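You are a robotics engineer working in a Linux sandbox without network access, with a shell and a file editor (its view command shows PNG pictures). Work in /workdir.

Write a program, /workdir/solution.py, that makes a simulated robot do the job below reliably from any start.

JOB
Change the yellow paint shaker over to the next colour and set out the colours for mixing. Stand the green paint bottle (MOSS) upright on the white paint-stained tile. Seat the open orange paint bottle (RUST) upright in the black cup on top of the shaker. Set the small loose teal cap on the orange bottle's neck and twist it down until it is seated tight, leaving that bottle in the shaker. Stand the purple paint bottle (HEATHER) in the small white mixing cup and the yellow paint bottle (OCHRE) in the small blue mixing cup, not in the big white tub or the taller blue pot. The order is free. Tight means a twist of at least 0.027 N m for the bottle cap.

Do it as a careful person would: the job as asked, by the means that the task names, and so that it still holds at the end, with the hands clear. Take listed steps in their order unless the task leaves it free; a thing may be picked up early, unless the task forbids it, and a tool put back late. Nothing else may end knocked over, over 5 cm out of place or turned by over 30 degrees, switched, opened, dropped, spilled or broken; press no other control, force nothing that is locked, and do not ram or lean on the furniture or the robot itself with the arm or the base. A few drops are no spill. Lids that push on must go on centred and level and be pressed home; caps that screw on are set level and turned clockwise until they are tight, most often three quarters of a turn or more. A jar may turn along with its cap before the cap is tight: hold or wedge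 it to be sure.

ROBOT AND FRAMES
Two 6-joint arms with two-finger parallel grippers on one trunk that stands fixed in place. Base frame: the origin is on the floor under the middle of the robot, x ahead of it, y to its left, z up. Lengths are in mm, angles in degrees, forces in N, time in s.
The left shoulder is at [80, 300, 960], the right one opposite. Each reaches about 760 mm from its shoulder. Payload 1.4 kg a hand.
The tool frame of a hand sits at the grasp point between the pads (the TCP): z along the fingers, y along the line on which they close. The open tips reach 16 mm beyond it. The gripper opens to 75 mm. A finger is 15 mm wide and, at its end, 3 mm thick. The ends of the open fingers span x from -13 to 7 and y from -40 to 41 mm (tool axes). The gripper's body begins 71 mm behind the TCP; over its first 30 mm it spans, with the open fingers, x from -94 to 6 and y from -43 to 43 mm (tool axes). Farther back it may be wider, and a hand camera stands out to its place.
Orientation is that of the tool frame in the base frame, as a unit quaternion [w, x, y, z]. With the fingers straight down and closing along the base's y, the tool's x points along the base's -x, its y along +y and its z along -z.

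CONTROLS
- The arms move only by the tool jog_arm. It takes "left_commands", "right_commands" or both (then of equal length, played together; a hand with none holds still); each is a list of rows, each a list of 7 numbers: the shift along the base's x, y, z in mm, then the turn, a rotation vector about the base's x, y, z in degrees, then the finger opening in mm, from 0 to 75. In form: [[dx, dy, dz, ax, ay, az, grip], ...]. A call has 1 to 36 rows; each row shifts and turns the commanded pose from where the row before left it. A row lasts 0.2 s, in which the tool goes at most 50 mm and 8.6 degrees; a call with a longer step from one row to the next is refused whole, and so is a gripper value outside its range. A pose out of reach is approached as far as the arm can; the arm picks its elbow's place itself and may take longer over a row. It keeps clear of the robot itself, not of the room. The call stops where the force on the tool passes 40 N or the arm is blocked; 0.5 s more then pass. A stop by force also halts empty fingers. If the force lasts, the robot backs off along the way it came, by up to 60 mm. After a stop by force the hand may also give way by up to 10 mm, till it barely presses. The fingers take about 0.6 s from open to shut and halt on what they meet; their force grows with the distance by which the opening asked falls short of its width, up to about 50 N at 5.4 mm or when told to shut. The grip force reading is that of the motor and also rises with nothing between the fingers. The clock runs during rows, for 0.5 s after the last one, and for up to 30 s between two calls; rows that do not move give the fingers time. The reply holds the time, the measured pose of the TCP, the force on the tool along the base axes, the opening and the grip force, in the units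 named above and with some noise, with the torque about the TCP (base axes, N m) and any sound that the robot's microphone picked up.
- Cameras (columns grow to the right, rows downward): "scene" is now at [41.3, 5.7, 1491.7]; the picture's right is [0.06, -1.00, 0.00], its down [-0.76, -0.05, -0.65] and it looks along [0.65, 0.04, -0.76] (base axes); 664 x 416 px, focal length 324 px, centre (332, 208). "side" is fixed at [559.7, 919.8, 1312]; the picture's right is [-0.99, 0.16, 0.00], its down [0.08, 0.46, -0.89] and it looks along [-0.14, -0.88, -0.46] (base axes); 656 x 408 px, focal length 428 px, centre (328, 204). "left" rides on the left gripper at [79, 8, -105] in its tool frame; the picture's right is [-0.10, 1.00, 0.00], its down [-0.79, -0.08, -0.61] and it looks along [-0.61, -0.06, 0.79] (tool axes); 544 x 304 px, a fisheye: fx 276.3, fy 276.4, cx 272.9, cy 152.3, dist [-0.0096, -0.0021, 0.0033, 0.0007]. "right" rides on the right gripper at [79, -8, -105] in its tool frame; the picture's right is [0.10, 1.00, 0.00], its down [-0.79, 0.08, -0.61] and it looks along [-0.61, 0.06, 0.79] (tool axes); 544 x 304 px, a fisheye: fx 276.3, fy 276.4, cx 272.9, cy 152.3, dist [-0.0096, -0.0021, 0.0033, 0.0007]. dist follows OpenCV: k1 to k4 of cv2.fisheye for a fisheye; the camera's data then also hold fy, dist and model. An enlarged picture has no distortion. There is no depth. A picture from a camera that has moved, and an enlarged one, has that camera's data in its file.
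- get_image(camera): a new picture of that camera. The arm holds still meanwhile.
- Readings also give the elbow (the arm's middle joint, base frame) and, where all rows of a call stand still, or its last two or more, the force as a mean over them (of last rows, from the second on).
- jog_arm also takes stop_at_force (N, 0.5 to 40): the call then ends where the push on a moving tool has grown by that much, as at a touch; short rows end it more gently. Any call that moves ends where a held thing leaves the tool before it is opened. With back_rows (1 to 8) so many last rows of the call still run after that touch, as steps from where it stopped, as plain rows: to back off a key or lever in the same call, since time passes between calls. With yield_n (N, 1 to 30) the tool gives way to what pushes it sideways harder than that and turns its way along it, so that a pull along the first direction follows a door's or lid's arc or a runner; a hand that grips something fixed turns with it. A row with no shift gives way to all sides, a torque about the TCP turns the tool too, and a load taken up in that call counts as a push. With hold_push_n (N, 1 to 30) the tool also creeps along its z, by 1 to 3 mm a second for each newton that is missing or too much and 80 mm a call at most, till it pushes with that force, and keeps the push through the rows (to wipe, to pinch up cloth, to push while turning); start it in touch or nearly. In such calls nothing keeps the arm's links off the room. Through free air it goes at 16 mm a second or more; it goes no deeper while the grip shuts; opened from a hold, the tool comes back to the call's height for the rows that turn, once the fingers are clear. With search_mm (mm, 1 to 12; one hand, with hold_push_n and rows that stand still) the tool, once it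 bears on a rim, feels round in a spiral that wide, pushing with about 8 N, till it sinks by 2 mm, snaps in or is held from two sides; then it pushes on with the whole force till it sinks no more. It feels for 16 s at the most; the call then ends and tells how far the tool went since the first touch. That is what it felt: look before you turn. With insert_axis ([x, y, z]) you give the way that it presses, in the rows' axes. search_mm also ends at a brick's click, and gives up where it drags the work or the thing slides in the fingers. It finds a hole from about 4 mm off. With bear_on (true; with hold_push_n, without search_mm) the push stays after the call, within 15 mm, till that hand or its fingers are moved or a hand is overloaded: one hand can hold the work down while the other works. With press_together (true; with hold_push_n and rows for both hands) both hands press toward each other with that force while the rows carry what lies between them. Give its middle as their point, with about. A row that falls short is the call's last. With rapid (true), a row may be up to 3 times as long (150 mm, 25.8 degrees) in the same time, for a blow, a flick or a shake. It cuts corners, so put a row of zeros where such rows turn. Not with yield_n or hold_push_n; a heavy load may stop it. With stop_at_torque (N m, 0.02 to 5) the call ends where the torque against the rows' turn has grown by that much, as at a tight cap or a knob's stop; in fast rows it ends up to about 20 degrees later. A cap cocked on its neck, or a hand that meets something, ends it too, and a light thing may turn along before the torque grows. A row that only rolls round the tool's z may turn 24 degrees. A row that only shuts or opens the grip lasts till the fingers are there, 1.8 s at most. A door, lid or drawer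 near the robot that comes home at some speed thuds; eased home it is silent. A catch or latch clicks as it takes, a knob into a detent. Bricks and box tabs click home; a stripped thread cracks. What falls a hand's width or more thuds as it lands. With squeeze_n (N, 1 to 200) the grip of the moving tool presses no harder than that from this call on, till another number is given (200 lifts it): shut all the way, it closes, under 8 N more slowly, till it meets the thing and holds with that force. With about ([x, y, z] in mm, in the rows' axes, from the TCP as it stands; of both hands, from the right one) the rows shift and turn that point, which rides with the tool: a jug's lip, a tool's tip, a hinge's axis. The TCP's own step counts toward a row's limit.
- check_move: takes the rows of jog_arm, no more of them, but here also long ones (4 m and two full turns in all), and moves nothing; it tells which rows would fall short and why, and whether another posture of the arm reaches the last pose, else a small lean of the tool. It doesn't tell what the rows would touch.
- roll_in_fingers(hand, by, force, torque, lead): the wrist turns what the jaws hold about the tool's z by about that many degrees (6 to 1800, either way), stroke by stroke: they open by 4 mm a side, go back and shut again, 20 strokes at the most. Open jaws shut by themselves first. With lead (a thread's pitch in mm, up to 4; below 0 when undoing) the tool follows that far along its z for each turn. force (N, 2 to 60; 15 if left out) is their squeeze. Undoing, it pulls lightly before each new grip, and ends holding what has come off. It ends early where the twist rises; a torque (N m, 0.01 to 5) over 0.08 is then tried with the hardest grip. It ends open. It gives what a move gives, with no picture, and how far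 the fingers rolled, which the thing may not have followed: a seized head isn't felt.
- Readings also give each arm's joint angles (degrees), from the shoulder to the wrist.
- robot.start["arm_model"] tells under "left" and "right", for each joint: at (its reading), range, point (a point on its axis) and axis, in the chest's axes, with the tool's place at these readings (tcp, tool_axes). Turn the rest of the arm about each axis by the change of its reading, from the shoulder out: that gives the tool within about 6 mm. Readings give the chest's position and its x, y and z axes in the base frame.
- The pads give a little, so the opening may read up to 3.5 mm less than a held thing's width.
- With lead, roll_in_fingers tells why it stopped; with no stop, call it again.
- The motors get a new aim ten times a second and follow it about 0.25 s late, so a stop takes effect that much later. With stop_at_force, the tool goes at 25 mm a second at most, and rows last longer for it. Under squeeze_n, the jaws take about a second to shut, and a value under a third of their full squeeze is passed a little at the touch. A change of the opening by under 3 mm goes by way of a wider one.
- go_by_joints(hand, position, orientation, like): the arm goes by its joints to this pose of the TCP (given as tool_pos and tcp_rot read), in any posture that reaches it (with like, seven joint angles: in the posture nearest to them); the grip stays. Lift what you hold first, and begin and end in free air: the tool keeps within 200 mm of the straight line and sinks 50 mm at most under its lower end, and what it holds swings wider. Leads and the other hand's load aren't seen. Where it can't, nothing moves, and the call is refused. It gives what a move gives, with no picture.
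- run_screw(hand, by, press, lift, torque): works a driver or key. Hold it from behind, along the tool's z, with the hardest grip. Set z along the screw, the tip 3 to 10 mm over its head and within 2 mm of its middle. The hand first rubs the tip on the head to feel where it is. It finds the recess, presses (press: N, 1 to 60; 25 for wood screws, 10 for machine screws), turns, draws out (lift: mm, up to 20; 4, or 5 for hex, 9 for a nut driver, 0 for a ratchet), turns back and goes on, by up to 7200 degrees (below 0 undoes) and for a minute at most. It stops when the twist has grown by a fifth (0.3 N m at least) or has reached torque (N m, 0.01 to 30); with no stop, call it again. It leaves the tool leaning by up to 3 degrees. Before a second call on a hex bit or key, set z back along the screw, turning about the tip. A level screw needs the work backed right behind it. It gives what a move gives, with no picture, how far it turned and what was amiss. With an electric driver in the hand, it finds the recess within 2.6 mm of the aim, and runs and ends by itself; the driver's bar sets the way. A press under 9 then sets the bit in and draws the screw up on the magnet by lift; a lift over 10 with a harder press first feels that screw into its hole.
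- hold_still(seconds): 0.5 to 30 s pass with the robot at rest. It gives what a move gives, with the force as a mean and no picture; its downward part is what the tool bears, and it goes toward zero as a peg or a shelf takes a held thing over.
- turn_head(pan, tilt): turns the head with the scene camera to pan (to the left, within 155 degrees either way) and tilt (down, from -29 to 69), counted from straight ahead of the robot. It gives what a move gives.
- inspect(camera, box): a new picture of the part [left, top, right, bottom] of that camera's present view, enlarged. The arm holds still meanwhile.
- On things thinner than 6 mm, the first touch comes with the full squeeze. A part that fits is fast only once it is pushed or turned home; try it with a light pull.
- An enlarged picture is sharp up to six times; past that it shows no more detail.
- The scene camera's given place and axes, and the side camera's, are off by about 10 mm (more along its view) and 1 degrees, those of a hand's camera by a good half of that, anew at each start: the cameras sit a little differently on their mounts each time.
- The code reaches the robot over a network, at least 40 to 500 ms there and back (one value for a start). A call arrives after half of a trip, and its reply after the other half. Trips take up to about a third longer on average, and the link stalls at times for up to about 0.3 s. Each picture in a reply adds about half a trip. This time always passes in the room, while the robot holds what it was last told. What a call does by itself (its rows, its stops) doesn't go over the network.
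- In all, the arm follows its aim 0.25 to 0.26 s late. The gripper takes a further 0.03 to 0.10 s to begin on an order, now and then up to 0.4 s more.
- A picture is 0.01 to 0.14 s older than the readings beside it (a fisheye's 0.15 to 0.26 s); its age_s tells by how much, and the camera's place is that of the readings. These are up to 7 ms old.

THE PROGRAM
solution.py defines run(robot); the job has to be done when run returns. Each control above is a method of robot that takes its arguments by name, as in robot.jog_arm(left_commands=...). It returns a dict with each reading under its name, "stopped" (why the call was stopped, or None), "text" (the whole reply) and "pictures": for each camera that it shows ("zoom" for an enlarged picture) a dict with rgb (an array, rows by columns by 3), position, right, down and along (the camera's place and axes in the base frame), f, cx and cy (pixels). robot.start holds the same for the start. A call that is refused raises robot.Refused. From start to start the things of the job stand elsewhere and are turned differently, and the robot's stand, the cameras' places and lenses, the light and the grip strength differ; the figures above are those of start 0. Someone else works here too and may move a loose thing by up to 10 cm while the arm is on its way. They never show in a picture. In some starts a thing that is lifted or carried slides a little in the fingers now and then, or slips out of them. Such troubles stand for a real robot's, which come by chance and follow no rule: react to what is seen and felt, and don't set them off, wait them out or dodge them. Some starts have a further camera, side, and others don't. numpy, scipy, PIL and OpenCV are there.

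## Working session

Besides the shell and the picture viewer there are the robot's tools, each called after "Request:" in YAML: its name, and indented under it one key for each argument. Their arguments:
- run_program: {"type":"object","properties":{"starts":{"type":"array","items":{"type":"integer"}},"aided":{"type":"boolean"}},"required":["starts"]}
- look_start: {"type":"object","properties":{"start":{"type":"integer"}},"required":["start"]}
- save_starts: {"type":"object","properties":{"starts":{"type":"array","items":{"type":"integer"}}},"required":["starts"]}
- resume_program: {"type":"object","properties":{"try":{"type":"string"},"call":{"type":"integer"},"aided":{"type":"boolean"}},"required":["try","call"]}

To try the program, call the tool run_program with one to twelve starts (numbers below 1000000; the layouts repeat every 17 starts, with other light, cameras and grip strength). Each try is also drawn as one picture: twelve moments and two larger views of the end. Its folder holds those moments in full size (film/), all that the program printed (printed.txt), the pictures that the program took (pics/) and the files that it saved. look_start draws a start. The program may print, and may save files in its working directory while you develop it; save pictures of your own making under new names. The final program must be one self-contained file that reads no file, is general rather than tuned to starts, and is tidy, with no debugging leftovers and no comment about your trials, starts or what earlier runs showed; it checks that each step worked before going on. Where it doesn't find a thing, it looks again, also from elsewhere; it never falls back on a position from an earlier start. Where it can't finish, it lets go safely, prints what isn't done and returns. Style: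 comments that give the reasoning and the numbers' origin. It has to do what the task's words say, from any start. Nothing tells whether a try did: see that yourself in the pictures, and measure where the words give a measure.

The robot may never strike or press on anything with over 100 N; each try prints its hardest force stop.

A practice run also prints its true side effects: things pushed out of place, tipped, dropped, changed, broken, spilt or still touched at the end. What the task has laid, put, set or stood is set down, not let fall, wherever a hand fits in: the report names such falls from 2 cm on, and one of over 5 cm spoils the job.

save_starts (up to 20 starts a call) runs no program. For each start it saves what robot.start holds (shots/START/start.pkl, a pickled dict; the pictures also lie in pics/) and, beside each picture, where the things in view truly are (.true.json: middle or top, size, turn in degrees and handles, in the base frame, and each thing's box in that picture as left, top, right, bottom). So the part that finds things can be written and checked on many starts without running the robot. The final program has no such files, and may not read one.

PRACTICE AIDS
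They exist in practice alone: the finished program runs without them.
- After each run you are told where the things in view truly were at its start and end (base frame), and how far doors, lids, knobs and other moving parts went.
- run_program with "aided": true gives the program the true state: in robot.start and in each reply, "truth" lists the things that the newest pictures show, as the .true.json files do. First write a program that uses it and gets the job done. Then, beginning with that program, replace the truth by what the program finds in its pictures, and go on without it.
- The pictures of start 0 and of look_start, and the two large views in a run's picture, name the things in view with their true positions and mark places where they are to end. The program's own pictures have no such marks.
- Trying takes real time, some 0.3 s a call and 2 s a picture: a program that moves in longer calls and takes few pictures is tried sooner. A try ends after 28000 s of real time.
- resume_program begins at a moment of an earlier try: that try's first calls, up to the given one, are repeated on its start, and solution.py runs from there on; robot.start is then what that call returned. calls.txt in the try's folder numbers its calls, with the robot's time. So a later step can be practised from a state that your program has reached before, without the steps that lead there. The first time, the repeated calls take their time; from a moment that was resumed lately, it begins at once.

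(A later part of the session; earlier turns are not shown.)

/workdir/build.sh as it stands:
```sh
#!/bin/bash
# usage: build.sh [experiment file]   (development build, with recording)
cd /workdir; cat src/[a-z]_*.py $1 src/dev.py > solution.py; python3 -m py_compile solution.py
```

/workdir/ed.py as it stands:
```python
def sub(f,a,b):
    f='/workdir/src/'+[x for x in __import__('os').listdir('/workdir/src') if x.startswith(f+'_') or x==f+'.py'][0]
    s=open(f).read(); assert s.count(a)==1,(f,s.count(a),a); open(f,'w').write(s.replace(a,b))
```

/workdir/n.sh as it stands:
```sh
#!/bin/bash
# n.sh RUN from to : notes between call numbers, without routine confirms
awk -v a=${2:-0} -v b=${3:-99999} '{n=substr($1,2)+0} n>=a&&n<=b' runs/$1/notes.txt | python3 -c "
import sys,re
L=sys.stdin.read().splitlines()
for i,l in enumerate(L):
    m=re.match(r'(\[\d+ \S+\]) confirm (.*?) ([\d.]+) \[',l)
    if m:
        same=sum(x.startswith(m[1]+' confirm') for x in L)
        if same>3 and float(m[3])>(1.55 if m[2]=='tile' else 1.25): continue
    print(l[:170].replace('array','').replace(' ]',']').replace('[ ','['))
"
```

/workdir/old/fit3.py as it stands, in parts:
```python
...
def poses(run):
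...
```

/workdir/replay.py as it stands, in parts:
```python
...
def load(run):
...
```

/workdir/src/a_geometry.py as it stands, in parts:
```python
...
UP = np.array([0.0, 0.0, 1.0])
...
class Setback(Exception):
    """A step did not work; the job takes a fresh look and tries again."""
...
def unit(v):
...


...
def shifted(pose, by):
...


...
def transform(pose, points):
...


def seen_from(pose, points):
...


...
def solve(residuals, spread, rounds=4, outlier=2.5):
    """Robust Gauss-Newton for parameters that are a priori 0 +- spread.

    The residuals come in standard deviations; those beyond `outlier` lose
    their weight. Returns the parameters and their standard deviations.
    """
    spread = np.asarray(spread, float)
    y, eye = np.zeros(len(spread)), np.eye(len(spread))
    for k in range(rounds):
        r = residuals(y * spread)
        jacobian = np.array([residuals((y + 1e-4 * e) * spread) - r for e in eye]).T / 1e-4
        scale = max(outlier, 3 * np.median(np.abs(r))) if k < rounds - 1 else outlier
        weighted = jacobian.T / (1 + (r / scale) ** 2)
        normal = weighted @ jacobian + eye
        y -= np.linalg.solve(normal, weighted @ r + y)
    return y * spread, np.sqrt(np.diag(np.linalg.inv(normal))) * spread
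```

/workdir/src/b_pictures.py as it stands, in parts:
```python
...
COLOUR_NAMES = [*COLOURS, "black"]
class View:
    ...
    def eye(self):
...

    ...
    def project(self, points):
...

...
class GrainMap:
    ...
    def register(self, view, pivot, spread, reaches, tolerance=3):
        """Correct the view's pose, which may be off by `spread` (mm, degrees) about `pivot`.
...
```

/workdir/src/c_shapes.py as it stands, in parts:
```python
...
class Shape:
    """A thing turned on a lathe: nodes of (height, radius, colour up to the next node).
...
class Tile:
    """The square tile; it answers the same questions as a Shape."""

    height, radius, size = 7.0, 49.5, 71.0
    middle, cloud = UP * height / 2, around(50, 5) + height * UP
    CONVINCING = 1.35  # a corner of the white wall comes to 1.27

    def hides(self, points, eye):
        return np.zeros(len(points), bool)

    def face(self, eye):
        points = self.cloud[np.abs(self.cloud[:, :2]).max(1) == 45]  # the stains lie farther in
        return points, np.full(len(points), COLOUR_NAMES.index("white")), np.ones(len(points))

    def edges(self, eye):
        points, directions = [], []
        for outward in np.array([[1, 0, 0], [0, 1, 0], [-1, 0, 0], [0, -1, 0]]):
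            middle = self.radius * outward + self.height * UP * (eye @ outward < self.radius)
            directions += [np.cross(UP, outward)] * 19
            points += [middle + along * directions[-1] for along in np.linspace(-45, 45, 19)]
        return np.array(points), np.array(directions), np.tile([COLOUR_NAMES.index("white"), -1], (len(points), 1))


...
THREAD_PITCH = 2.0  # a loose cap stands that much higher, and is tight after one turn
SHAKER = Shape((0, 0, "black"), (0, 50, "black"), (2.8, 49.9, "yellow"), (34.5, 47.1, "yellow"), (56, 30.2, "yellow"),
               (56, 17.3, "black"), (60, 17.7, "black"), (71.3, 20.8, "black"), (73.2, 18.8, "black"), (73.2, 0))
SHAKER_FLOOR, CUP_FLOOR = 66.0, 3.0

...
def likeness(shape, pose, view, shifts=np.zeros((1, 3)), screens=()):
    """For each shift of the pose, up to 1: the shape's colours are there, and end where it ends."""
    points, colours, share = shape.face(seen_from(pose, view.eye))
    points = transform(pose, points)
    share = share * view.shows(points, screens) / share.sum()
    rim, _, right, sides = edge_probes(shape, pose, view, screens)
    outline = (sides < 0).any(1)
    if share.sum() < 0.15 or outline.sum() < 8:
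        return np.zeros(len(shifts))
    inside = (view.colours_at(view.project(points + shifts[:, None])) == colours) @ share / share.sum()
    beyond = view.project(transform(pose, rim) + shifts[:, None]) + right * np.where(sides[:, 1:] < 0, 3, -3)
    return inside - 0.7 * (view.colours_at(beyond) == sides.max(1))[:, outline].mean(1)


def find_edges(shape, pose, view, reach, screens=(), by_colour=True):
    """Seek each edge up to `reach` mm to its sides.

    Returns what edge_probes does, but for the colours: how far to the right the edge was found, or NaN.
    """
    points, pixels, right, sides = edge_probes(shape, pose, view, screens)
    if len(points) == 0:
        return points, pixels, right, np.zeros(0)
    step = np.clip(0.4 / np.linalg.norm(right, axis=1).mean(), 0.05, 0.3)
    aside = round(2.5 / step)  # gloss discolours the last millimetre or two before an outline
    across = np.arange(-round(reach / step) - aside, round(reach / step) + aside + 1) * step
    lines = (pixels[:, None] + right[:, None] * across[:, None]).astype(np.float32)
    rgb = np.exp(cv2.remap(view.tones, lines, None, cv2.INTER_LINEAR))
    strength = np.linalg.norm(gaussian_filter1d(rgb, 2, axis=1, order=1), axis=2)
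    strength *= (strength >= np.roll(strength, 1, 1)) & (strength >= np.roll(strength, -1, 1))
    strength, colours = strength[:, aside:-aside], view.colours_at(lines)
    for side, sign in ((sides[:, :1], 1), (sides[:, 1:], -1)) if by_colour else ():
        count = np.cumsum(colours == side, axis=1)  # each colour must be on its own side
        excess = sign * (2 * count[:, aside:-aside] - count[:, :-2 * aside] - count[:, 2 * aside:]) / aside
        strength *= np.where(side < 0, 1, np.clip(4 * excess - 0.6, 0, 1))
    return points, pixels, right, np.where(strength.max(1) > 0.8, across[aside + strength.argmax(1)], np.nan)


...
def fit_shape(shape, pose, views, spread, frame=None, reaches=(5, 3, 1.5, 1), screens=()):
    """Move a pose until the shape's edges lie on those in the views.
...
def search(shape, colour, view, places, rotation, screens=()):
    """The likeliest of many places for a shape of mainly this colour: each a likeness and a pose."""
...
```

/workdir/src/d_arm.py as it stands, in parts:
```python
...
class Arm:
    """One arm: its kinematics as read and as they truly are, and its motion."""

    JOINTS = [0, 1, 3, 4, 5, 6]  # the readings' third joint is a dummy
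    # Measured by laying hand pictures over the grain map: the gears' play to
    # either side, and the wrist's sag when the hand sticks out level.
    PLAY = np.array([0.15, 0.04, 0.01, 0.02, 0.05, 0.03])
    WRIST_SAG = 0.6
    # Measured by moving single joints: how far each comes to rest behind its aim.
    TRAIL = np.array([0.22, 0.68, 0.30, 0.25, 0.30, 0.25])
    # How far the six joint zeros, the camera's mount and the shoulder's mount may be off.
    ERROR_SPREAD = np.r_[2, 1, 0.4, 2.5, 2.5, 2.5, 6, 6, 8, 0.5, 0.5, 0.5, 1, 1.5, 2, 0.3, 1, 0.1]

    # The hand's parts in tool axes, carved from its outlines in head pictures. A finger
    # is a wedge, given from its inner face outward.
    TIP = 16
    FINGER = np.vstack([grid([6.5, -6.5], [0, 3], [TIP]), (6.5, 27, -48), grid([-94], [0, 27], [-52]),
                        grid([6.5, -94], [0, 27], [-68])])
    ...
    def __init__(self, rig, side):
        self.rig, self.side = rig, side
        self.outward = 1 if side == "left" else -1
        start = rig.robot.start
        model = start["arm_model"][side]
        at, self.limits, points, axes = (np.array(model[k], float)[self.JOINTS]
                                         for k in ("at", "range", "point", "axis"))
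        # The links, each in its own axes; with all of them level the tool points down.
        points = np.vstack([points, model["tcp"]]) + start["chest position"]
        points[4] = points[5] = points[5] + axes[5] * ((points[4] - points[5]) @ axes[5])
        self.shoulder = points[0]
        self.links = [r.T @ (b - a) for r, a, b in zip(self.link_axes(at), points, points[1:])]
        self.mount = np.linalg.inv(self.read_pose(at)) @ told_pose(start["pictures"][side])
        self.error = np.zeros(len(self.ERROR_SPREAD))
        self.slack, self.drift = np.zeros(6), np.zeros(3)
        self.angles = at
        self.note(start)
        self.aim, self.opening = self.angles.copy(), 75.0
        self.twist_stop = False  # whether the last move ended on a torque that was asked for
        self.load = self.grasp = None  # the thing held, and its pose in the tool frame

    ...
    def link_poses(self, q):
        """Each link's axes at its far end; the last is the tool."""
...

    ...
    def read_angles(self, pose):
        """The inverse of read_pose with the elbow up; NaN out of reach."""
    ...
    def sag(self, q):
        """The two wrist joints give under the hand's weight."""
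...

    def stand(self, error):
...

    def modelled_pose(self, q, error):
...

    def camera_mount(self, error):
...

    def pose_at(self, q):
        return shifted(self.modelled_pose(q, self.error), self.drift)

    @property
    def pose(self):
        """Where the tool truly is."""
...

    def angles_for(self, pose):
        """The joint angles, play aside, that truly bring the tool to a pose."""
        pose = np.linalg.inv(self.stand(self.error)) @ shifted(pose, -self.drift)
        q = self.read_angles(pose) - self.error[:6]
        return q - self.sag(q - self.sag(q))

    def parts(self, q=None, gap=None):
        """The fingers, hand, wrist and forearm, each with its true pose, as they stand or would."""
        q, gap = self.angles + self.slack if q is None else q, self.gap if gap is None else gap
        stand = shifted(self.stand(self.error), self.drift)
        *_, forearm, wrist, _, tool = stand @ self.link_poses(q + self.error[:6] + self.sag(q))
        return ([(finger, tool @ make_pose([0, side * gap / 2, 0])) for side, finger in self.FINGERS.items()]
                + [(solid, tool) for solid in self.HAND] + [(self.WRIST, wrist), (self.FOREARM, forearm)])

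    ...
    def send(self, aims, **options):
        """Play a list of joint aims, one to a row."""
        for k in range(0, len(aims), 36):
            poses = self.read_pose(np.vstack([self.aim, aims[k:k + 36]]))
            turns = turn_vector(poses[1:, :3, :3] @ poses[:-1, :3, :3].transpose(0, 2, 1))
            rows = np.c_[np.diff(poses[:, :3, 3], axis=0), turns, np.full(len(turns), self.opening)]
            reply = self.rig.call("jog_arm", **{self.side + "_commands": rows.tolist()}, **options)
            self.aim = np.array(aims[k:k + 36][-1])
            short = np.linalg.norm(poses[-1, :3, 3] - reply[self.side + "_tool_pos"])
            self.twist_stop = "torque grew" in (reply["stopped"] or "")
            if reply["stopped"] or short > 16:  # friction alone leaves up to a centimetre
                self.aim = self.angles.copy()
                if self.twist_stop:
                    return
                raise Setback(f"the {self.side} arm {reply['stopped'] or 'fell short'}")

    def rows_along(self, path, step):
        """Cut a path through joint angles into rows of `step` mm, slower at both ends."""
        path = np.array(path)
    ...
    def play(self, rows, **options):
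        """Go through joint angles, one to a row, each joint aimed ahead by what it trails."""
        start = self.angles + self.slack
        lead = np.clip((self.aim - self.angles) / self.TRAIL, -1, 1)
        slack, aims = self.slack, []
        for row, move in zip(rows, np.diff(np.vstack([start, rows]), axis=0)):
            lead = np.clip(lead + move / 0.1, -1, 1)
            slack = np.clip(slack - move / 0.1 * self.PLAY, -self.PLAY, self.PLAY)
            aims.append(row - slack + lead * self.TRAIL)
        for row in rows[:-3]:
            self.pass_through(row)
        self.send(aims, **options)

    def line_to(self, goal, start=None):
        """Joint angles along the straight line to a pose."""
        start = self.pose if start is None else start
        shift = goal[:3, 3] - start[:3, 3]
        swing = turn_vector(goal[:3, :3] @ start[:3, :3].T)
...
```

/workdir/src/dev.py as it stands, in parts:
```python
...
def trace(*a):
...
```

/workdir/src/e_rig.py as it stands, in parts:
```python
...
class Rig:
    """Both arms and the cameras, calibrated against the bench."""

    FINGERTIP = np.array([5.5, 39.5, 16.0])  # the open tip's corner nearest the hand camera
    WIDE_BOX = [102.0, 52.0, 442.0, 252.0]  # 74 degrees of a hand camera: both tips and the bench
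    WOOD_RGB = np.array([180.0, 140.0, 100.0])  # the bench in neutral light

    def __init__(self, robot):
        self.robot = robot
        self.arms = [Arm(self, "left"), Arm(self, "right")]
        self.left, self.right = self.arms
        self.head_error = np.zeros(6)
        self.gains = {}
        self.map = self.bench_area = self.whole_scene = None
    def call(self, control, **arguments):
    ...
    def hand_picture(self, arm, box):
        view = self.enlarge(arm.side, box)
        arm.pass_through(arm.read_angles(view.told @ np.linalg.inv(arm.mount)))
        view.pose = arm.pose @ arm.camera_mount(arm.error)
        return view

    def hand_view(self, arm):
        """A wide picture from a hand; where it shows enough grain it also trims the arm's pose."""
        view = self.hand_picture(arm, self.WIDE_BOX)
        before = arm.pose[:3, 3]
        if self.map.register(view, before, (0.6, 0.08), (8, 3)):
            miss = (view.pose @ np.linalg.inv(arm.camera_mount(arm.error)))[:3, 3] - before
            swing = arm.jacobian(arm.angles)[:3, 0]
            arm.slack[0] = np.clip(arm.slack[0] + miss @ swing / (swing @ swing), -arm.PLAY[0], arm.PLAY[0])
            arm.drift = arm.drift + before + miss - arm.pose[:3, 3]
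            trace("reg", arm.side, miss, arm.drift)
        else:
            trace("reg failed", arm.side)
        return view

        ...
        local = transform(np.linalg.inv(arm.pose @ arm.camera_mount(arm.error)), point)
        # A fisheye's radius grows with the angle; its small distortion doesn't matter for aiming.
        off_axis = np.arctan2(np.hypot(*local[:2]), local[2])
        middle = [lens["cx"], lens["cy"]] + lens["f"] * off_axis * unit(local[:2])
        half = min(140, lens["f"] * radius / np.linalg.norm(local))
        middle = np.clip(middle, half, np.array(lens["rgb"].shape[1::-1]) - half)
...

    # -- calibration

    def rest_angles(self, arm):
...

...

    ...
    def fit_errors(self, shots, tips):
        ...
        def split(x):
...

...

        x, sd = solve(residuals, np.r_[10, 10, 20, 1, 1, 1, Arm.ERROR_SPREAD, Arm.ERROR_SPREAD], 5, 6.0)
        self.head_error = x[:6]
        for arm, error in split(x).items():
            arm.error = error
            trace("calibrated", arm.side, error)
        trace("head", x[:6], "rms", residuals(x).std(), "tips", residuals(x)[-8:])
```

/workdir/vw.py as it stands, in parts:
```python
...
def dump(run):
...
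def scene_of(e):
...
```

```bash
cd /workdir; cat t_model2.py; grep -n "slack" t_data.py; cat mont.py; ./n.sh 014_start1 130 200 | cut -c1-190
```

```text
import pickle,numpy as np
np.set_printoptions(precision=2,suppress=True,linewidth=200)
D,RUNS=pickle.load(open('armfit.pkl','rb')); NR=len(RUNS)
SP=np.r_[2,1,0.4,2.5,2.5,2.5,6,6,8,.5,.5,.5,1,1.5,2,.3,1,.1]
def fit(glob=[],per=[],sp=SP,show=False,name='',base=(10,10,.01,.01,.01,2)):
    # glob/per: lists of (function(d)->6-vector column, prior sd)
    na=18+len(per); n=NR*(12+2*na)+len(glob); rows=[];rhs=[];full=[]
    off=lambda r,s:r*(12+2*na)+12+na*(s=='right')
    for d in D:
        A=np.zeros((6,n)); h=d['run']*(12+2*na); A[:,h:h+6]=d['dH']; o=off(d['run'],d['side']); A[:,o:o+18]=d['J']; A[:,h+6:h+9]=d['J'][:,12:15]; A[:,h+9:h+12]=d['J'][:,15:18]+d['J'][:,12:15]@np.cross(np.eye(3),d['sh']-[0,0,960]).T*np.radians(1)
        for k,(f,_) in enumerate(per): A[:,o+18+k]=f(d)
        for k,(f,_) in enumerate(glob): A[:,n-len(glob)+k]=f(d)
        full.append(A); rows.append(d['W']@A); rhs.append(d['W']@d['r'])
    m=6*len(D)
    pr=np.r_[np.tile(np.r_[10,10,20,1,1,1,base,sp,[s for _,s in per],sp,[s for _,s in per]],NR),[s for _,s in glob]]; p0=np.zeros(n)
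    for r,R in enumerate(RUNS):
        h=r*(12+2*na); A=np.zeros((len(R['JH']),n)); A[:,h:h+6]=R['JH']; rows.append(A); rhs.append(R['rH']); p0[h:h+6]=R['x']
        for s,(t,J) in R['tp'].items(): A=np.zeros((4,n)); A[:,off(r,s):off(r,s)+18]=J; rows.append(A); rhs.append(t)
    A=np.vstack(rows)*pr; b=np.concatenate(rhs); w=np.ones(len(b))
    for it in range(3):
        N=(A.T*w)@A+np.eye(n); y=-np.linalg.solve(N,(A.T*w)@b+p0/pr); res=A@y+b; w=1/(1+(res/3)**2)
    x=y*pr; ev=(9*np.log(1+(res/3)**2)).sum()+((y+p0/pr)**2).sum()+np.linalg.slogdet(N)[1]
    tip=np.array([d['T']@(F@x+d['r']) for d,F in zip(D,full)]); sd=np.sqrt(np.diag(np.linalg.inv(N)))*pr
    print(f'{name:28s} ev {ev:.0f} rms {res[:m].std():.2f} tip',tip.std(0),x[n-len(glob):],'+-',sd[n-len(glob):])
    if show:
        for r in range(NR):
            print('base',x[r*(12+2*na):r*(12+2*na)+12])
            for s in ('left','right'): print(r,s[0],x[off(r,s):off(r,s)+na])
    return x,tip
def joint(j,f): return lambda d:d['J'][:,j]*f(d)
def rad(d,k):
    v=d['LP'][k][:3,3]-d['sh']; return v@d['LP'][0][:3,0]/300
def predict(glob=[],vals=[],sp=SP,mean=np.zeros(18),name='',online=False,per=[],kal=None):
    T=[];Z=[]; na=18+len(per); n=6+2*na
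    for r,R in enumerate(RUNS):
        ds=[d for d in D if d['run']==r]; F=[];b=[]
        # the truth frame differs from mine by a level shift and turn: free parameters
        for d in ds:
            A=np.zeros((6,n+6)); A[:,:6]=d['dH']; o=6+na*(d['side']=='right'); A[:,o:o+18]=d['J']
            for k,(f,_) in enumerate(per): A[:,o+18+k]=f(d)
            A[:,n:n+3]=d['J'][:,12:15]; A[:,n+3:]=d['J'][:,15:18]+d['J'][:,12:15]@np.cross(np.eye(3),d['sh']-[0,0,960]).T*np.radians(1)
            F.append(A); b.append(d['r']+d['J']@mean+sum(f(d)*v for (f,_),v in zip(glob,vals)))
        pp=[s for _,s in per]; pr=np.r_[10,10,20,1,1,1,sp,pp,sp,pp,10,10,.01,.01,.01,2]; p0=np.r_[R['x'],np.zeros(n)]
        def sol(ks):
            rows=[ds[k]['W']@F[k] for k in ks]; rhs=[ds[k]['W']@b[k] for k in ks]
            for s,(t,J) in R['tp'].items(): A=np.zeros((4,n+6)); o=6+na*(s=='right'); A[:,o:o+18]=J; rows.append(A); rhs.append(t+J@mean)
            A=np.vstack(rows)*pr; bb=np.concatenate(rhs); sol.N=(A.T@A+np.eye(n+6))/np.outer(pr,pr); return -np.linalg.solve(A.T@A+np.eye(n+6),A.T@bb+p0/pr)*pr
        cal=[k for k,d in enumerate(ds) if d['i']<=ds[0]['i']+32]; x=sol(cal); C=np.linalg.inv(sol.N[:n,:n]); P={s:C[6+na*i:6+na*i+18,6+na*i:6+na*i+18]*(kal[0] if kal else 1) for i,s in enumerate(('left','right'))}
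        for k,d in enumerate(ds):
            if k not in cal and d['LP'][5][2,3]<975:
                if online: x=sol(range(k))
                T.append(d['T']@(F[k]@x+b[k])); Z.append(d['LP'][5][2,3])
                new=np.abs(d['q']-ds[k-1]['q']).max()>12
                if kal:
                    H=d['T']@d['J']; p=P[d['side']]; p[12:15,12:15]+=np.eye(3)*kal[1]**2; K=p@H.T@np.linalg.inv(H@p@H.T+np.eye(3)*kal[2]**2); o=6+na*(d['side']=='right'); x[o:o+18]-=K@T[-1]; p-=K@H@p
                if not new: T.pop(); Z.pop()
    T=np.array(T); Z=np.array(Z); print(f'{name:22s}',len(T),'mean',T.mean(0),'rms',np.sqrt((T**2).mean(0)),'max',np.abs(T).max(0),'low rms',np.sqrt((T[Z<890]**2).mean(0)))
10:        if box is S.Rig.WIDE_BOX: shots.append((arm.side,arm.angles.copy(),arm.slack.copy(),arm.aim.copy(),v,arm.load is not None,R.i))
37:        if m: out.append(dict(side=side,q=q,slack=sl,aim=aim,cam=v.pose,told=v.told,m=m,load=load,i=i))
import sys,cv2,numpy as np
def mont(files,out,cols=2,scale=1.0,labels=True):
    ims=[cv2.imread(f) if isinstance(f,str) else f for f in files]
    ims=[cv2.resize(i,None,fx=scale,fy=scale,interpolation=cv2.INTER_AREA if scale<1 else cv2.INTER_CUBIC) for i in ims]
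    h=max(i.shape[0] for i in ims); w=max(i.shape[1] for i in ims)
    rows=-(-len(ims)//cols); M=np.zeros((rows*h,cols*w,3),np.uint8)
    for k,i in enumerate(ims):
        y,x=k//cols*h,k%cols*w
        M[y:y+i.shape[0],x:x+i.shape[1]]=i
        if labels and isinstance(files[k],str): cv2.putText(M,files[k].split('/')[-1][:-4],(x+3,y+12),0,0.45,(0,255,0),1)
    cv2.imwrite(out,M)
if __name__=='__main__':
    mont(sys.argv[3:],'/workdir/v/a.png',int(sys.argv[1]),float(sys.argv[2]))
[133 184s] come to 11 [-1.9 0.79 9.17]
[134 184s] TRUTH bottle[436,450,850]t0y-47 cap[436,450,878]t0y-47
[134 184s] reg left [-0.19 0.03 -0.36] [1.18 0.34 0.71]
[135 184s] TRUTH cap[436,450,879]t0y-47
[135 184s] in hand green bottle [1.16] [-0.01 0.01 -0.] 0.12 24.10
[139 189s] come to 4 [-1.15 -0.26 2.77]
[140 191s] come to 1 [-0.5 -1.05 0.05]
[142 195s] travel left 0 0 25.00
[144 198s] TRUTH bottle[437,449,841]t0y-47 cap[437,449,870]t0y-47
[151 198s] confirm tile 1.45 [-0.07 -2.92 0.] 0.00
[151 198s] STEP seat the orange bottle in the shaker
[151 198s] plan orange bottle 1.27 ('left', (34, 6.5, 25), 38, 0)
[151 198s] travel left 0 0 25.00
[155 206s] reg left [-0.28 -0.27 0.68] [0.87 0.32 1.39]
[155 206s] confirm orange bottle 1.35 [-0.13 -0.13 0.] 0.00
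[157 209s] reg left [0.23 -0.48 -0.59] [1.07 0.31 0.81]
[157 209s] confirm orange bottle 1.49 [0.21 -0.06 0.] 0.00
[160 215s] gripped orange bottle [-0.71 0.12 0.29] 24.10
[162 217s] TRUTH bottle[536,320,851]t1y-29
[162 217s] in hand orange bottle [0.7 0.51 0.47 0.91 0.53 0.95] [-4.01 -0.03 -0.78] 2.15 24.10
[162 217s] travel left 0 4 13.61
[165 222s] TRUTH bottle[519,149,927]t1y-49
[165 222s] reg left [-0.59 -0.24 0.42] [0.6 0.46 1.23]
[166 222s] TRUTH bottle[520,149,927]t1y-49
[166 222s] confirm shaker 1.59 [-0.71 -0.24 0.] 0.00
[167 222s] in hand orange bottle [1.06] [-0.51 0.13 0.25] 0.24 24.10
[169 226s] come to 30 [-1.61 1.14 27.48]
[171 228s] come to 11 [-1.66 0.41 9.18]
[172 228s] TRUTH bottle[520,150,909]t1y-48
[172 228s] reg left [-0.03 -0.43 -0.35] [0.57 0.03 0.87]
[173 228s] in hand orange bottle [1.11] [-0.03 0.09 -0.04] 0.23 24.10
[176 233s] come to 4 [-0.67 0.18 2.93]
[177 234s] come to 1 [-0.11 0.02 0.09]
[179 238s] travel left 0 0 25.00
[181 242s] TRUTH bottle[522,149,900]t0y-48
[188 242s] confirm tile 1.55 [0.15 -0.12 0.] 0.00
[188 242s] STEP set the cap on the orange bottle
[188 242s] plan cap 2.63 ('left', (11.7, 6.5, 17.3), 38, -10)
[188 242s] travel left 0 0 25.00
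[192 251s] reg left [0.84 -0.05 1.14] [1.4 -0.07 2.01]
[192 251s] confirm cap 1.68 [0.01 0.06 0.] 0.00
[194 254s] reg left [-0.27 -0.27 -0.69] [1.16 -0.05 1.32]
[194 254s] confirm cap 1.54 [-0.09 0.1 0.] 0.00
[197 260s] gripped cap [0.49 -0.01 0.14] 15.60
[199 261s] TRUTH cap[453,249,829]t1y-74
[199 261s] in hand cap [0.56 1.23 1.24 1.25 1.24 1.24] [-4.92 0.65 1.] 15.21 15.60
[199 261s] travel left 0 8 13.77
```

```bash
cd /workdir; cat > tr.py <<'E'
# tr.py RUN lo hi name : truth of things per call
import replay,sys,numpy as np
st,rec=replay.load(sys.argv[1])
for i in range(int(sys.argv[2]),int(sys.argv[3])+1):
    c,k,r=rec[i-1]
    if isinstance(r,str): print(i,r); continue
    t=r.get('truth') or []; t=t['things'] if isinstance(t,dict) else t
    s='left' if 'left_commands' in k else 'right' if 'right_commands' in k else None
    print(i,c[:4],(len(k[s+'_commands']),k[s+'_commands'][-1][-1],r[s+'_tool_pos'],r[s+'_finger_gap'],r[s+'_grasp_force']) if s else k.get('camera'),[(x['centre'],x['tilt'],x['yaw']) for x in t if sys.argv[4] in x['name'] and abs(x['centre'][1]-float(sys.argv[5]))<40])
E
python3 tr.py 014_start1 194 215 cap 230;  python3 tr.py 014_start1 200 215 cap 150; grep -h "gripped cap" runs/01[34]*/notes.txt; grep -h "in hand cap" runs/01[34]*/notes.txt | cut -c1-120
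```

```text
194 insp left [([460.0, 250.0, 811.0], 0, -90.0)]
195 jog_ (6, 32.3, [451.2, 248.2, 821.8], 32.0, 0.0) [([460.0, 250.0, 811.0], 0, -90.0)]
196 jog_ (1, 32.3, [455.7, 247.9, 824.5], 32.0, 0.0) [([460.0, 250.0, 811.0], 0, -90.0)]
197 jog_ (2, 0.0, [457.6, 247.4, 825.5], 15.6, 9.6) [([457.0, 250.0, 812.0], 2, -73.0)]
198 jog_ (5, 0.0, [454.3, 248.6, 843.2], 15.6, 9.4) [([453.0, 249.0, 829.0], 1, -74.0)]
199 insp left [([453.0, 249.0, 829.0], 1, -74.0)]
200 jog_ (12, 0.0, [517.7, 143.8, 1036.9], 15.6, 9.7) []
201 jog_ (5, 0.0, [524.3, 146.0, 975.3], 15.6, 9.8) []
202 insp left []
203 insp scene []
204 insp left []
205 jog_ (3, 0.0, [525.5, 144.8, 974.9], 15.6, 9.0) []
206 jog_ (6, 0.0, [526.7, 145.8, 950.6], 15.6, 9.6) []
207 insp left []
208 insp left []
209 jog_ (4, 0.0, [527.8, 144.7, 946.0], 16.0, 10.2) []
210 jog_ (1, 0.0, [526.9, 144.3, 945.1], 15.6, 9.7) []
211 jog_ (1, 0.0, [526.9, 143.9, 945.2], 15.6, 9.2) []
212 jog_ (1, 0.0, [526.8, 143.5, 945.4], 15.6, 9.2) []
213 jog_ (3, 0.0, [527.3, 142.4, 944.9], 15.6, 9.2) []
214 jog_ (2, 30.6, [527.3, 142.4, 944.9], 30.6, 0.1) []
215 jog_ (10, 30.6, [494.0, 157.9, 1026.4], 30.6, 0.0) []
200 jog_ (12, 0.0, [517.7, 143.8, 1036.9], 15.6, 9.7) [([516.0, 148.0, 1024.0], 8, -84.0)]
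201 jog_ (5, 0.0, [524.3, 146.0, 975.3], 15.6, 9.8) [([520.0, 149.0, 963.0], 16, -85.0)]
202 insp left [([520.0, 149.0, 963.0], 16, -85.0)]
203 insp scene [([520.0, 149.0, 963.0], 16, -85.0)]
204 insp left [([520.0, 149.0, 963.0], 16, -85.0)]
205 jog_ (3, 0.0, [525.5, 144.8, 974.9], 15.6, 9.0) [([522.0, 149.0, 962.0], 15, -85.0)]
206 jog_ (6, 0.0, [526.7, 145.8, 950.6], 15.6, 9.6) [([523.0, 149.0, 938.0], 15, -85.0)]
207 insp left [([523.0, 149.0, 938.0], 15, -85.0)]
208 insp left [([523.0, 149.0, 938.0], 15, -85.0)]
209 jog_ (4, 0.0, [527.8, 144.7, 946.0], 16.0, 10.2) [([524.0, 149.0, 932.0], 7, -83.0)]
210 jog_ (1, 0.0, [526.9, 144.3, 945.1], 15.6, 9.7) [([524.0, 149.0, 932.0], 6, -83.0)]
211 jog_ (1, 0.0, [526.9, 143.9, 945.2], 15.6, 9.2) [([524.0, 149.0, 932.0], 6, -83.0)]
212 jog_ (1, 0.0, [526.8, 143.5, 945.4], 15.6, 9.2) [([524.0, 148.0, 932.0], 6, -83.0)]
213 jog_ (3, 0.0, [527.3, 142.4, 944.9], 15.6, 9.2) [([524.0, 148.0, 931.0], 4, -83.0)]
214 jog_ (2, 30.6, [527.3, 142.4, 944.9], 30.6, 0.1) [([520.0, 151.0, 931.0], 0, -83.0)]
215 jog_ (10, 30.6, [494.0, 157.9, 1026.4], 30.6, 0.0) [([520.0, 151.0, 931.0], 0, -83.0)]
[140 175s] gripped cap [-0.99 -0.25 0.25] 16.70
[149 205s] gripped cap [ 0.74 0.12 -0.62] 17.20
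[197 260s] gripped cap [ 0.49 -0.01 0.14] 15.60
[137 170s] gripped cap [-0.43 -0.12 0.56] 16.90
[145 197s] gripped cap [-0.6 -0.07 0.62] 17.20
[134 197s] gripped cap [-0.03 -0.66 0.15] 17.30
[125 188s] gripped cap [ 0.02 -0.3 -0.56] 17.10
[142 184s] gripped cap [0.99 0.88 0.71] 16.70
[142 176s] in hand cap [1.32] [-0.63 0.1 0.25] 0.50 16.70
[147 181s] in hand cap [1.38] [-0.61 0.3 0.26] 0.22 16.70
[156 189s] in hand cap [1.42] [-0.07 0.04 0.01] 0.11 16.60
[151 207s] in hand cap [1.18] [ 0.94 -0.25 -1.19] 0.93 17.20
[156 212s] in hand cap [1.43] [-1.77 0.08 0.05] 0.10 17.20
[164 220s] in hand cap [1.38] [-0.46 -0.01 0.13] 0.03 17.20
[199 261s] in hand cap [0.56 1.23 1.24 1.25 1.24 1.24] [-4.92 0.65 1. ] 15.21 15.60
[204 267s] in hand cap [1.38] [-0.4 0.15 -0.02] 1.18 15.60
[208 272s] in hand cap [1.31] [-0.41 0.15 0.02] 1.05 15.60
[139 171s] in hand cap [1.39] [-0.64 0.11 0.91] 0.58 16.90
[144 176s] in hand cap [1.37] [-0.51 0.25 0.23] 0.09 16.90
[148 180s] in hand cap [1.44] [-0.01 0.03 0.01] 0.10 16.90
[147 199s] in hand cap [1.34] [-1.91 -0.17 0.21] 0.43 17.20
[152 204s] in hand cap [1.4] [-0.29 0.15 0.04] 0.10 17.20
[160 212s] in hand cap [1.43] [ 0.01 -0. -0.02] 0.01 17.20
[136 199s] in hand cap [1.39] [-1.77 -0.03 -0.66] 0.33 17.30
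[141 204s] in hand cap [1.42] [-0.91 0.28 0.31] 0.31 17.30
[145 208s] in hand cap [1.42] [-0.28 0.04 0.07] 0.20 17.30
[127 189s] in hand cap [1.38] [-1.39 0.08 -0.13] 0.18 17.10
[132 194s] in hand cap [1.37] [-0.54 0.17 0.19] 0.20 17.10
[137 200s] in hand cap [1.37] [-0.39 0.08 0.17] 0.19 17.10
[144 186s] in hand cap [1.38] [-2.1 0.42 0.42] 0.23 16.70
[149 190s] in hand cap [1.41] [-0.37 -0.17 -0.16] 1.22 15.80
[155 196s] in hand cap [1.38] [-0.12 -0.01 0.03] 0.36 15.80
```

```bash
cd /workdir; cat > t_scale.py <<'E'
import vw,numpy as np,sys
S=vw.S; np.set_printoptions(precision=3,suppress=True)
for run in ['013_start0','013_start9','014_start2','014_start4','014_start5']:
    seen=set()
    for e in vw.dump(run):
        if e['kind']!='close' or not e['name'] or e['name'] in seen: continue
        seen.add(e['name']); sc,th=vw.scene_of(e); v=e['views'][0]; sh=th.shape
        was=e['hand']@e['grasp']; P=S.fit_shape(sh,was,[v],[3,.5,3,1,1,1],e['hand'],(3,1.5,1))
        pts,px,rt,fd=S.find_edges(sh,P,v,1,(),False); ok=np.isfinite(fd)
        sight=S.unit(S.transform(was,sh.middle)-v.eye); d=(P[:3,3]-was[:3,3])@sight
        base=S.shifted(P,-d*sight)
        def res(x):
            p=(pts-sh.middle)*[1+x[0],1+x[0],1+x[1]]+sh.middle
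            w=S.transform(base,p)+v.pose[:3,:2]@x[2:4]
            return ((((v.project(w)-px)*rt).sum(1)/(rt**2).sum(1)-fd)[ok])/0.15
        x,sd=S.solve(res,[.05,.05,1,1],6)
        print(run,e['name'],'depth %.1f'%d,'radial/height scale %',(100*x[:2]).round(1),(100*sd[:2]).round(1),'dist %.0f'%np.linalg.norm(S.transform(was,sh.middle)-v.eye))
E
OMP_NUM_THREADS=1 python3 t_scale.py
```

```text
013_start0 green bottle depth -1.9 radial/height scale % [1.3 1.4] [0.1 0.1] dist 149
013_start0 orange bottle depth -2.6 radial/height scale % [1.8 1.7] [0.1 0.1] dist 140
013_start0 cap depth -1.0 radial/height scale % [0.5 0.9] [0.4 0.3] dist 140
013_start9 green bottle depth -1.8 radial/height scale % [0.9 1.4] [0.1 0.1] dist 155
013_start9 orange bottle depth -2.4 radial/height scale % [0.9 1.9] [0.1 0.1] dist 146
013_start9 cap depth -0.7 radial/height scale % [0.3 0.7] [0.3 0.3] dist 145
014_start2 green bottle depth -2.3 radial/height scale % [1.6 1.6] [0.1 0.1] dist 149
014_start2 orange bottle depth -2.3 radial/height scale % [1.9 1.4] [0.1 0.1] dist 140
014_start2 cap depth -1.4 radial/height scale % [1.1 0.9] [0.4 0.3] dist 140
014_start2 purple bottle depth -1.7 radial/height scale % [0.9 1.3] [0.1 0.1] dist 145
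014_start2 yellow bottle depth -1.9 radial/height scale % [1.1 1.8] [0.1 0.1] dist 144
014_start4 green bottle depth -1.2 radial/height scale % [0.5 0.8] [0.1 0.1] dist 153
014_start4 orange bottle depth -0.2 radial/height scale % [ 0.7 -0.6] [0.1 0.1] dist 144
014_start4 cap depth -2.3 radial/height scale % [1.8 1.6] [0.3 0.3] dist 144
014_start4 purple bottle depth -1.9 radial/height scale % [0.8 1.6] [0.1 0.1] dist 154
014_start4 yellow bottle depth -1.7 radial/height scale % [0.6 1.4] [0.1 0.1] dist 154
014_start5 green bottle depth -0.8 radial/height scale % [0.4 0.7] [0.1 0.1] dist 139
014_start5 orange bottle depth -1.0 radial/height scale % [0.9 0.7] [0.1 0.1] dist 128
014_start5 cap depth -1.8 radial/height scale % [1.6 1.2] [0.4 0.3] dist 129
014_start5 purple bottle depth -0.3 radial/height scale % [0.1 0.2] [0.1 0.1] dist 149
014_start5 yellow bottle depth -0.8 radial/height scale % [0.2 0.8] [0.1 0.1] dist 157
```

```bash
cd /workdir; grep -h "come to" runs/01[34]*/notes.txt | python3 -c "
import sys,re,numpy as np,collections
D=collections.defaultdict(list)
for l in sys.stdin:
    m=re.search(r'come to (\d+) \[(.*)\]',l); h=int(m[1]); v=np.array(m[2].split(),float); v[2]-=h; D[min(h,20)].append(v)
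for h,v in D.items(): print(h,len(v),np.mean(v,0).round(2),np.std(v,0).round(2),np.min(v,0)[2].round(1))
"; grep -h "gripped" runs/01[34]*/notes.txt | awk '{printf "%s %s; ", $4, $NF}'
cat > /tmp/e1.py <<'E'
import sys; sys.path.insert(0,'/workdir')
from ed import sub
sub('a','''their weight. Returns the parameters and their standard deviations.''','''their weight. Returns the parameters and their covariance.''')
sub('a','''np.sqrt(np.diag(np.linalg.inv(normal))) * spread''','''np.linalg.inv(normal) * np.outer(spread, spread)''')
# arm
sub('d','''TRAIL = np.array([0.22, 0.68, 0.30, 0.25, 0.30, 0.25])''','''TRAIL = np.array([0.22, 0.6, 0.36, 0.4, 0.28, 0.28])''')
sub('d','''        self.error = np.zeros(len(self.ERROR_SPREAD))
        self.slack, self.drift = np.zeros(6), np.zeros(3)
        self.angles = at
''','''        self.error, self.doubt = 0 * self.ERROR_SPREAD, np.diag(self.ERROR_SPREAD ** 2)
        self.angles, self.slack = at, np.zeros(6)
''')
sub('d','''        return shifted(self.modelled_pose(q, self.error), self.drift)
''','''        return self.modelled_pose(q, self.error)
''')
sub('d','''    def angles_for(self, pose):
        """The joint angles, play aside, that truly bring the tool to a pose."""
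        pose = np.linalg.inv(self.stand(self.error)) @ shifted(pose, -self.drift)
        q = self.read_angles(pose) - self.error[:6]
''','''    def camera_pose(self, error):
        return self.modelled_pose(self.angles + self.slack, error) @ self.camera_mount(error)

    def learn(self, point, seen, noise):
        """A Kalman step on the errors: the hand's camera puts at `seen` what truly is at `point`."""
        local = seen_from(self.camera_pose(self.error), seen)
        slopes = np.array([transform(self.camera_pose(self.error + step), local) - seen
                           for step in 0.01 * np.eye(len(self.error))]).T / 0.01
        self.doubt[12:15, 12:15] += 0.4 ** 2 * np.eye(3)  # what the model lacks differs from place to place
        gain = self.doubt @ slopes.T @ np.linalg.inv(slopes @ self.doubt @ slopes.T + noise)
        self.error = self.error + gain @ (point - seen)
        self.doubt = self.doubt - gain @ slopes @ self.doubt

    def angles_for(self, pose):
        """The joint angles, play aside, that truly bring the tool to a pose."""
        q = self.read_angles(np.linalg.inv(self.stand(self.error)) @ pose) - self.error[:6]
''')
sub('d','''        stand = shifted(self.stand(self.error), self.drift)
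        *_, forearm, wrist, _, tool = stand @ self.link_poses(q + self.error[:6] + self.sag(q))
''','''        *_, forearm, wrist, _, tool = self.stand(self.error) @ self.link_poses(q + self.error[:6] + self.sag(q))
''')
sub('d','''            reply = self.rig.call("jog_arm", **{self.side + "_commands": rows.tolist()}, **options)
            self.aim = np.array(aims[k:k + 36][-1])
            short = np.linalg.norm(poses[-1, :3, 3] - reply[self.side + "_tool_pos"])
            self.twist_stop = "torque grew" in (reply["stopped"] or "")
            if reply["stopped"] or short > 16:  # friction alone leaves up to a centimetre
                self.aim = self.angles.copy()
                if self.twist_stop:
                    return
                raise Setback(f"the {self.side} arm {reply['stopped'] or 'fell short'}")
''','''            reply = self.rig.call("jog_arm", **{self.side + "_commands": rows.tolist()}, **options)
            self.aim = np.array(aims[k:k + 36][-1])
            self.twist_stop = "torque grew" in (reply["stopped"] or "")
            if reply["stopped"]:
                for arm in self.rig.arms:  # after a stop both arms are aimed at where they stand
                    arm.aim = arm.angles.copy()
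                if self.twist_stop:
                    return
                raise Setback(f"the {self.side} arm {reply['stopped']}")
            if np.linalg.norm(poses[-1, :3, 3] - reply[self.side + "_tool_pos"]) > 22:  # friction leaves up to 14
                raise Setback(f"the {self.side} arm fell short")
''')
sub('d','''        self.send(aims, **options)

    def line_to''','''        self.send(aims, **options)
        if len(rows) >= 8 and not options:
            # The robot never tells its aim. Joints that keep trailing more to one side show where it is.
            self.aim += 0.15 * (np.abs(lead) == 1) * (self.angles + lead * self.TRAIL - self.aim)

    def line_to''')
# rig
sub('e','''    WIDE_BOX = [102.0, 52.0, 442.0, 252.0]  # 74 degrees of a hand camera: both tips and the bench
''','''    # 74 degrees of a hand camera: both tips with the bench beyond them, or with the bench below the camera.
    WIDE_BOX, NEAR_BOX = [102, 52, 442, 252], [102, 0, 442, 200]
''')
sub('e','''        view.pose = arm.pose @ arm.camera_mount(arm.error)
        return view
''','''        view.pose = arm.camera_pose(arm.error)
        return view
''')
s=open('/workdir/src/e_rig.py').read()
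a=s.index('        view = self.hand_picture(arm, self.WIDE_BOX)\n        before'); b=s.index('    # -- calibration')
s=s[:a]+'''        view = self.hand_picture(arm, self.NEAR_BOX)
        tool, camera = arm.pose[:3, 3], view.pose
        if self.map.register(view, tool, (1.5, 0.08), (8, 3)):
            trace("reg", arm.side, transform(view.pose, seen_from(camera, tool)) - tool)
            arm.learn(transform(view.pose, seen_from(camera, tool)), tool, 0.3 ** 2 * np.eye(3))
            view.pose = arm.camera_pose(arm.error)
        else:
            trace("reg failed", arm.side)
        return view

    def hand_close_up(self, arm, point, radius):
        lens = self.robot.start["pictures"][arm.side]
        local = seen_from(arm.camera_pose(arm.error), point)
        # A fisheye's radius grows with the angle; its small distortion doesn't matter for aiming.
        off_axis = np.arctan2(np.hypot(*local[:2]), local[2])
        middle = [lens["cx"], lens["cy"]] + lens["f"] * off_axis * unit(local[:2])
        half = min(140, lens["f"] * radius / np.linalg.norm(local))
        middle = np.clip(middle, half, np.array(lens["rgb"].shape[1::-1]) - half)
        view = self.hand_picture(arm, [*(middle - half), *(middle + half)])
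        # Things of known size and place come out 1.2 % too large in these pictures.
        view.pose = shifted(view.pose, 0.012 * (point - view.eye))
        return view

'''+s[b:]
open('/workdir/src/e_rig.py','w').write(s)
sub('e','''        x, sd = solve(''','''        x, doubt = solve(''')
sub('e','''        for arm, error in split(x).items():
            arm.error = error
            trace("calibrated", arm.side, error)
''','''        for arm, own in split(np.arange(len(x))).items():
            arm.error, arm.doubt = x[own], doubt[np.ix_(own, own)]
            trace("calibrated", arm.side, arm.error)
''')
# shapes
sub('c','''    height, radius, size = 7.0, 49.5, 71.0
''','''    height, radius, size = 6.5, 49.3, 71.0
''')
sub('c','''        points, directions = [], []
        for outward in np.array([[1, 0, 0], [0, 1, 0], [-1, 0, 0], [0, -1, 0]]):
            middle = self.radius * outward + self.height * UP * (eye @ outward < self.radius)
            directions += [np.cross(UP, outward)] * 19
            points += [middle + along * directions[-1] for along in np.linspace(-45, 45, 19)]
        return np.array(points), np.array(directions), np.tile([COLOUR_NAMES.index("white"), -1], (len(points), 1))
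''','''        """The top's rim. On the near sides it borders on the tile's own flank, so no colour marks it."""
        found = []
        for outward, along in product(np.array([[1, 0, 0], [0, 1, 0], [-1, 0, 0], [0, -1, 0]]), range(-45, 46, 5)):
            direction = np.cross(UP, outward)
            found.append((self.radius * outward + self.height * UP + along * direction, direction,
                          [COLOUR_NAMES.index("white") if eye @ outward < self.radius else -1, -1]))
        return tuple(map(np.array, zip(*found)))
''')
sub('c','''SHAKER = Shape((0, 0, "black"), (0, 50, "black"), (2.8, 49.9, "yellow"), (34.5, 47.1, "yellow"), (56, 30.2, "yellow"),
               (56, 17.3, "black"), (60, 17.7, "black"), (71.3, 20.8, "black"), (73.2, 18.8, "black"), (73.2, 0))
''','''SHAKER = Shape((2.8, 0, "yellow"), (2.8, 49.9, "yellow"), (34.5, 47.1, "yellow"), (56, 30.2, "yellow"),
               (56, 8, "black"), (60, 8, "black"), (60, 17.7, "black"), (71.3, 20.8, "black"),
               (73.2, 18.8, "black"), (73.2, 0))
''')
sub('c','''    outline = (sides < 0).any(1)
''','''    outline = (sides < 0).sum(1) == 1
''')
sub('c','''        strength *= np.where(side < 0, 1, np.clip(4 * excess - 0.6, 0, 1))
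''','''        strength *= np.where(side < 0, sides.max(1, keepdims=True) >= 0, np.clip(4 * excess - 0.6, 0, 1))
''')
E
python3 /tmp/e1.py; ./build.sh; cat t_find.py; grep -n "tile" shots/0/pics/*scene.true.json | head -3; python3 -c "
import json,glob
T=json.load(open(glob.glob('shots/0/pics/*scene.true.json')[0])); T=T['things'] if isinstance(T,dict) else T
for t in T: print({k:v for k,v in t.items() if k not in('box',)})"
```

```text
20 40 [-0.95  0.01 -1.36] [0.89 0.77 1.66] -3.5
11 41 [-1.27 -0.08 -1.04] [0.86 0.7  1.48] -2.9
4 38 [-0.54 -0.13 -0.45] [0.74 0.38 0.86] -1.5
1 38 [-0.45 -0.26  0.1 ] [1.06 0.49 0.95] -1.5
green 15.80; orange 24.20; cap 16.70; green 16.80; orange 24.10; cap 17.20; green 15.60; green 24.10; orange 24.10; cap 15.60; orange 24.10; purple 16.70; yellow 16.70; green 15.80; orange 24.10; cap 16.90; purple 16.90; yellow 16.60; green 16.00; orange 24.20; cap 17.20; purple 16.80; yellow 16.80; green 24.20; green 24.20; green 16.60; orange 24.00; cap 17.30; orange 24.30; purple 16.60; yellow 16.60; orange 24.30; green 16.60; orange 24.10; cap 17.10; purple 17.10; yellow 16.80; green 15.80; orange 24.10; cap 16.70; purple 16.70; yellow 16.70; from vw import *
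import time
ims=[];sh=SH();R={}
for s in (0,2,6,9,12,15):
    T,V=views(s)
    for n,v in V: v.screens=[]
    sv=S.stitch([v for n,v in V if n=='survey']); o=[]; R[s]={}
    for n,(shape,col) in sh.items():
        t=time.time(); st=max(3,shape.radius/5)
        G=np.array(np.meshgrid(np.arange(300,820,st),np.arange(-540,600,st),[T[n][2]])).reshape(3,-1).T
        if n=='cap': G=G[(G[:,0]<500)&(G[:,1]>0)]
        sc,P=S.search(shape,col,sv,G); P=S.fit_shape(shape,P,[sv],[5,5,0,0,0,0]); R[s][n]=P
        o.append(f'{n} {sc:.2f} {S.likeness(shape,P,sv)[0]:.2f} {(P[:2,3]-T[n][:2]).round(0)} {time.time()-t:.1f}s'); ims.append(draw(sv,[(shape,P)],1.3,220))
    print(s,o)
pickle.dump(R,open('found008.pkl','wb'))
mont.mont(ims[:24],'v/a.png',8,1)
1:{"time_s": 0.0, "things": [{"name": "paint bottle", "centre": [520.0, 150.0, 900.0], "size": [25.0, 25.0, 69.0], "yaw": -90.0, "tilt": 0, "foot_top_z": [866.0, 935.0], "box": [273, 206, 286, 225]}, {"name": "palette tile", "centre": [538.0, 426.0, 803.0], "size": [100.0, 100.0, 7.0], "yaw": -11.0, "tilt": 0, "foot_top_z": [800.0, 807.0], "box": [151, 211, 206, 245]}, {"name": "paint bottle", "centre": [512.0, 240.0, 834.0], "size": [25.0, 25.0, 69.0], "yaw": -106.0, "tilt": 0, "foot_top_z": [800.0, 869.0], "box": [239, 221, 253, 242]}, {"name": "paint shaker cup", "top": [520.0, 150.0, 866.0], "size": [30.0, 30.0], "yaw": -90.0}, {"name": "paint bottle", "centre": [480.0, -400.0, 834.0], "size": [25.0, 25.0, 69.0], "yaw": -90.0, "tilt": 0, "foot_top_z": [800.0, 869.0]}, {"name": "mixing cup", "centre": [633.0, -426.0, 821.0], "size": [48.0, 47.0, 42.0], "yaw": 66.0, "tilt": 0, "foot_top_z": [800.0, 842.0]}, {"name": "paint bottle", "centre": [480.0, -260.0, 834.0], "size": [25.0, 25.0, 69.0], "yaw": -90.0, "tilt": 0, "foot_top_z": [800.0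, 869.0]}, {"name": "mixing cup", "centre": [648.0, -121.0, 821.0], "size": [48.0, 47.0, 42.0], "yaw": 20.0, "tilt": 0, "foot_top_z": [800.0, 842.0], "box": [380, 188, 398, 209]}, {"name": "bottle cap", "centre": [480.0, -260.0, 863.0], "size": [18.0, 18.0, 22.0], "yaw": -90.0, "tilt": 0, "foot_top_z": [851.0, 874.0]}, {"name": "bottle cap", "centre": [460.0, 250.0, 811.0], "size": [18.0, 18.0, 22.0], "yaw": -90.0, "tilt": 0, "foot_top_z": [800.0, 822.0], "box": [235, 249, 243, 258]}, {"name": "bottle cap", "centre": [520.0, 150.0, 929.0], "size": [18.0, 18.0, 22.0], "yaw": -90.0, "tilt": 0, "foot_top_z": [917.0, 940.0], "box": [274, 199, 282, 210]}, {"name": "shaker cup", "centre": [520.0, 150.0, 865.0], "moves": "slides", "axis": [0.0, 0.0, -1.0], "now": -0.0, "shut_open": [0.0, 4.0], "box": [272, 214, 289, 228]}, {"name": "paint shaker", "centre": [520.0, 150.0, 828.0], "size": [100.0, 100.0, 56.0], "yaw": -90.0, "tilt": 0, "foot_top_z": [800.0, 856.0], "box": [263, 215, 303, 253]}, {"name": "bottle cap", "centre": [480.0, -400.0, 863.0], "size": [18.0, 18.0, 22.0], "yaw": -90.0, "tilt": 0, "foot_top_z": [851.0, 874.0], "box": [513, 242, 521, 252]}]}
{'name': 'paint bottle', 'centre': [520.0, 150.0, 900.0], 'size': [25.0, 25.0, 69.0], 'yaw': -90.0, 'tilt': 0, 'foot_top_z': [866.0, 935.0]}
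{'name': 'palette tile', 'centre': [538.0, 426.0, 803.0], 'size': [100.0, 100.0, 7.0], 'yaw': -11.0, 'tilt': 0, 'foot_top_z': [800.0, 807.0]}
{'name': 'paint bottle', 'centre': [512.0, 240.0, 834.0], 'size': [25.0, 25.0, 69.0], 'yaw': -106.0, 'tilt': 0, 'foot_top_z': [800.0, 869.0]}
{'name': 'paint shaker cup', 'top': [520.0, 150.0, 866.0], 'size': [30.0, 30.0], 'yaw': -90.0}
{'name': 'paint bottle', 'centre': [480.0, -400.0, 834.0], 'size': [25.0, 25.0, 69.0], 'yaw': -90.0, 'tilt': 0, 'foot_top_z': [800.0, 869.0]}
{'name': 'mixing cup', 'centre': [633.0, -426.0, 821.0], 'size': [48.0, 47.0, 42.0], 'yaw': 66.0, 'tilt': 0, 'foot_top_z': [800.0, 842.0]}
{'name': 'paint bottle', 'centre': [480.0, -260.0, 834.0], 'size': [25.0, 25.0, 69.0], 'yaw': -90.0, 'tilt': 0, 'foot_top_z': [800.0, 869.0]}
{'name': 'mixing cup', 'centre': [648.0, -121.0, 821.0], 'size': [48.0, 47.0, 42.0], 'yaw': 20.0, 'tilt': 0, 'foot_top_z': [800.0, 842.0]}
{'name': 'bottle cap', 'centre': [480.0, -260.0, 863.0], 'size': [18.0, 18.0, 22.0], 'yaw': -90.0, 'tilt': 0, 'foot_top_z': [851.0, 874.0]}
{'name': 'bottle cap', 'centre': [460.0, 250.0, 811.0], 'size': [18.0, 18.0, 22.0], 'yaw': -90.0, 'tilt': 0, 'foot_top_z': [800.0, 822.0]}
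{'name': 'bottle cap', 'centre': [520.0, 150.0, 929.0], 'size': [18.0, 18.0, 22.0], 'yaw': -90.0, 'tilt': 0, 'foot_top_z': [917.0, 940.0]}
{'name': 'shaker cup', 'centre': [520.0, 150.0, 865.0], 'moves': 'slides', 'axis': [0.0, 0.0, -1.0], 'now': -0.0, 'shut_open': [0.0, 4.0]}
{'name': 'paint shaker', 'centre': [520.0, 150.0, 828.0], 'size': [100.0, 100.0, 56.0], 'yaw': -90.0, 'tilt': 0, 'foot_top_z': [800.0, 856.0]}
{'name': 'bottle cap', 'centre': [480.0, -400.0, 863.0], 'size': [18.0, 18.0, 22.0], 'yaw': -90.0, 'tilt': 0, 'foot_top_z': [851.0, 874.0]}
```

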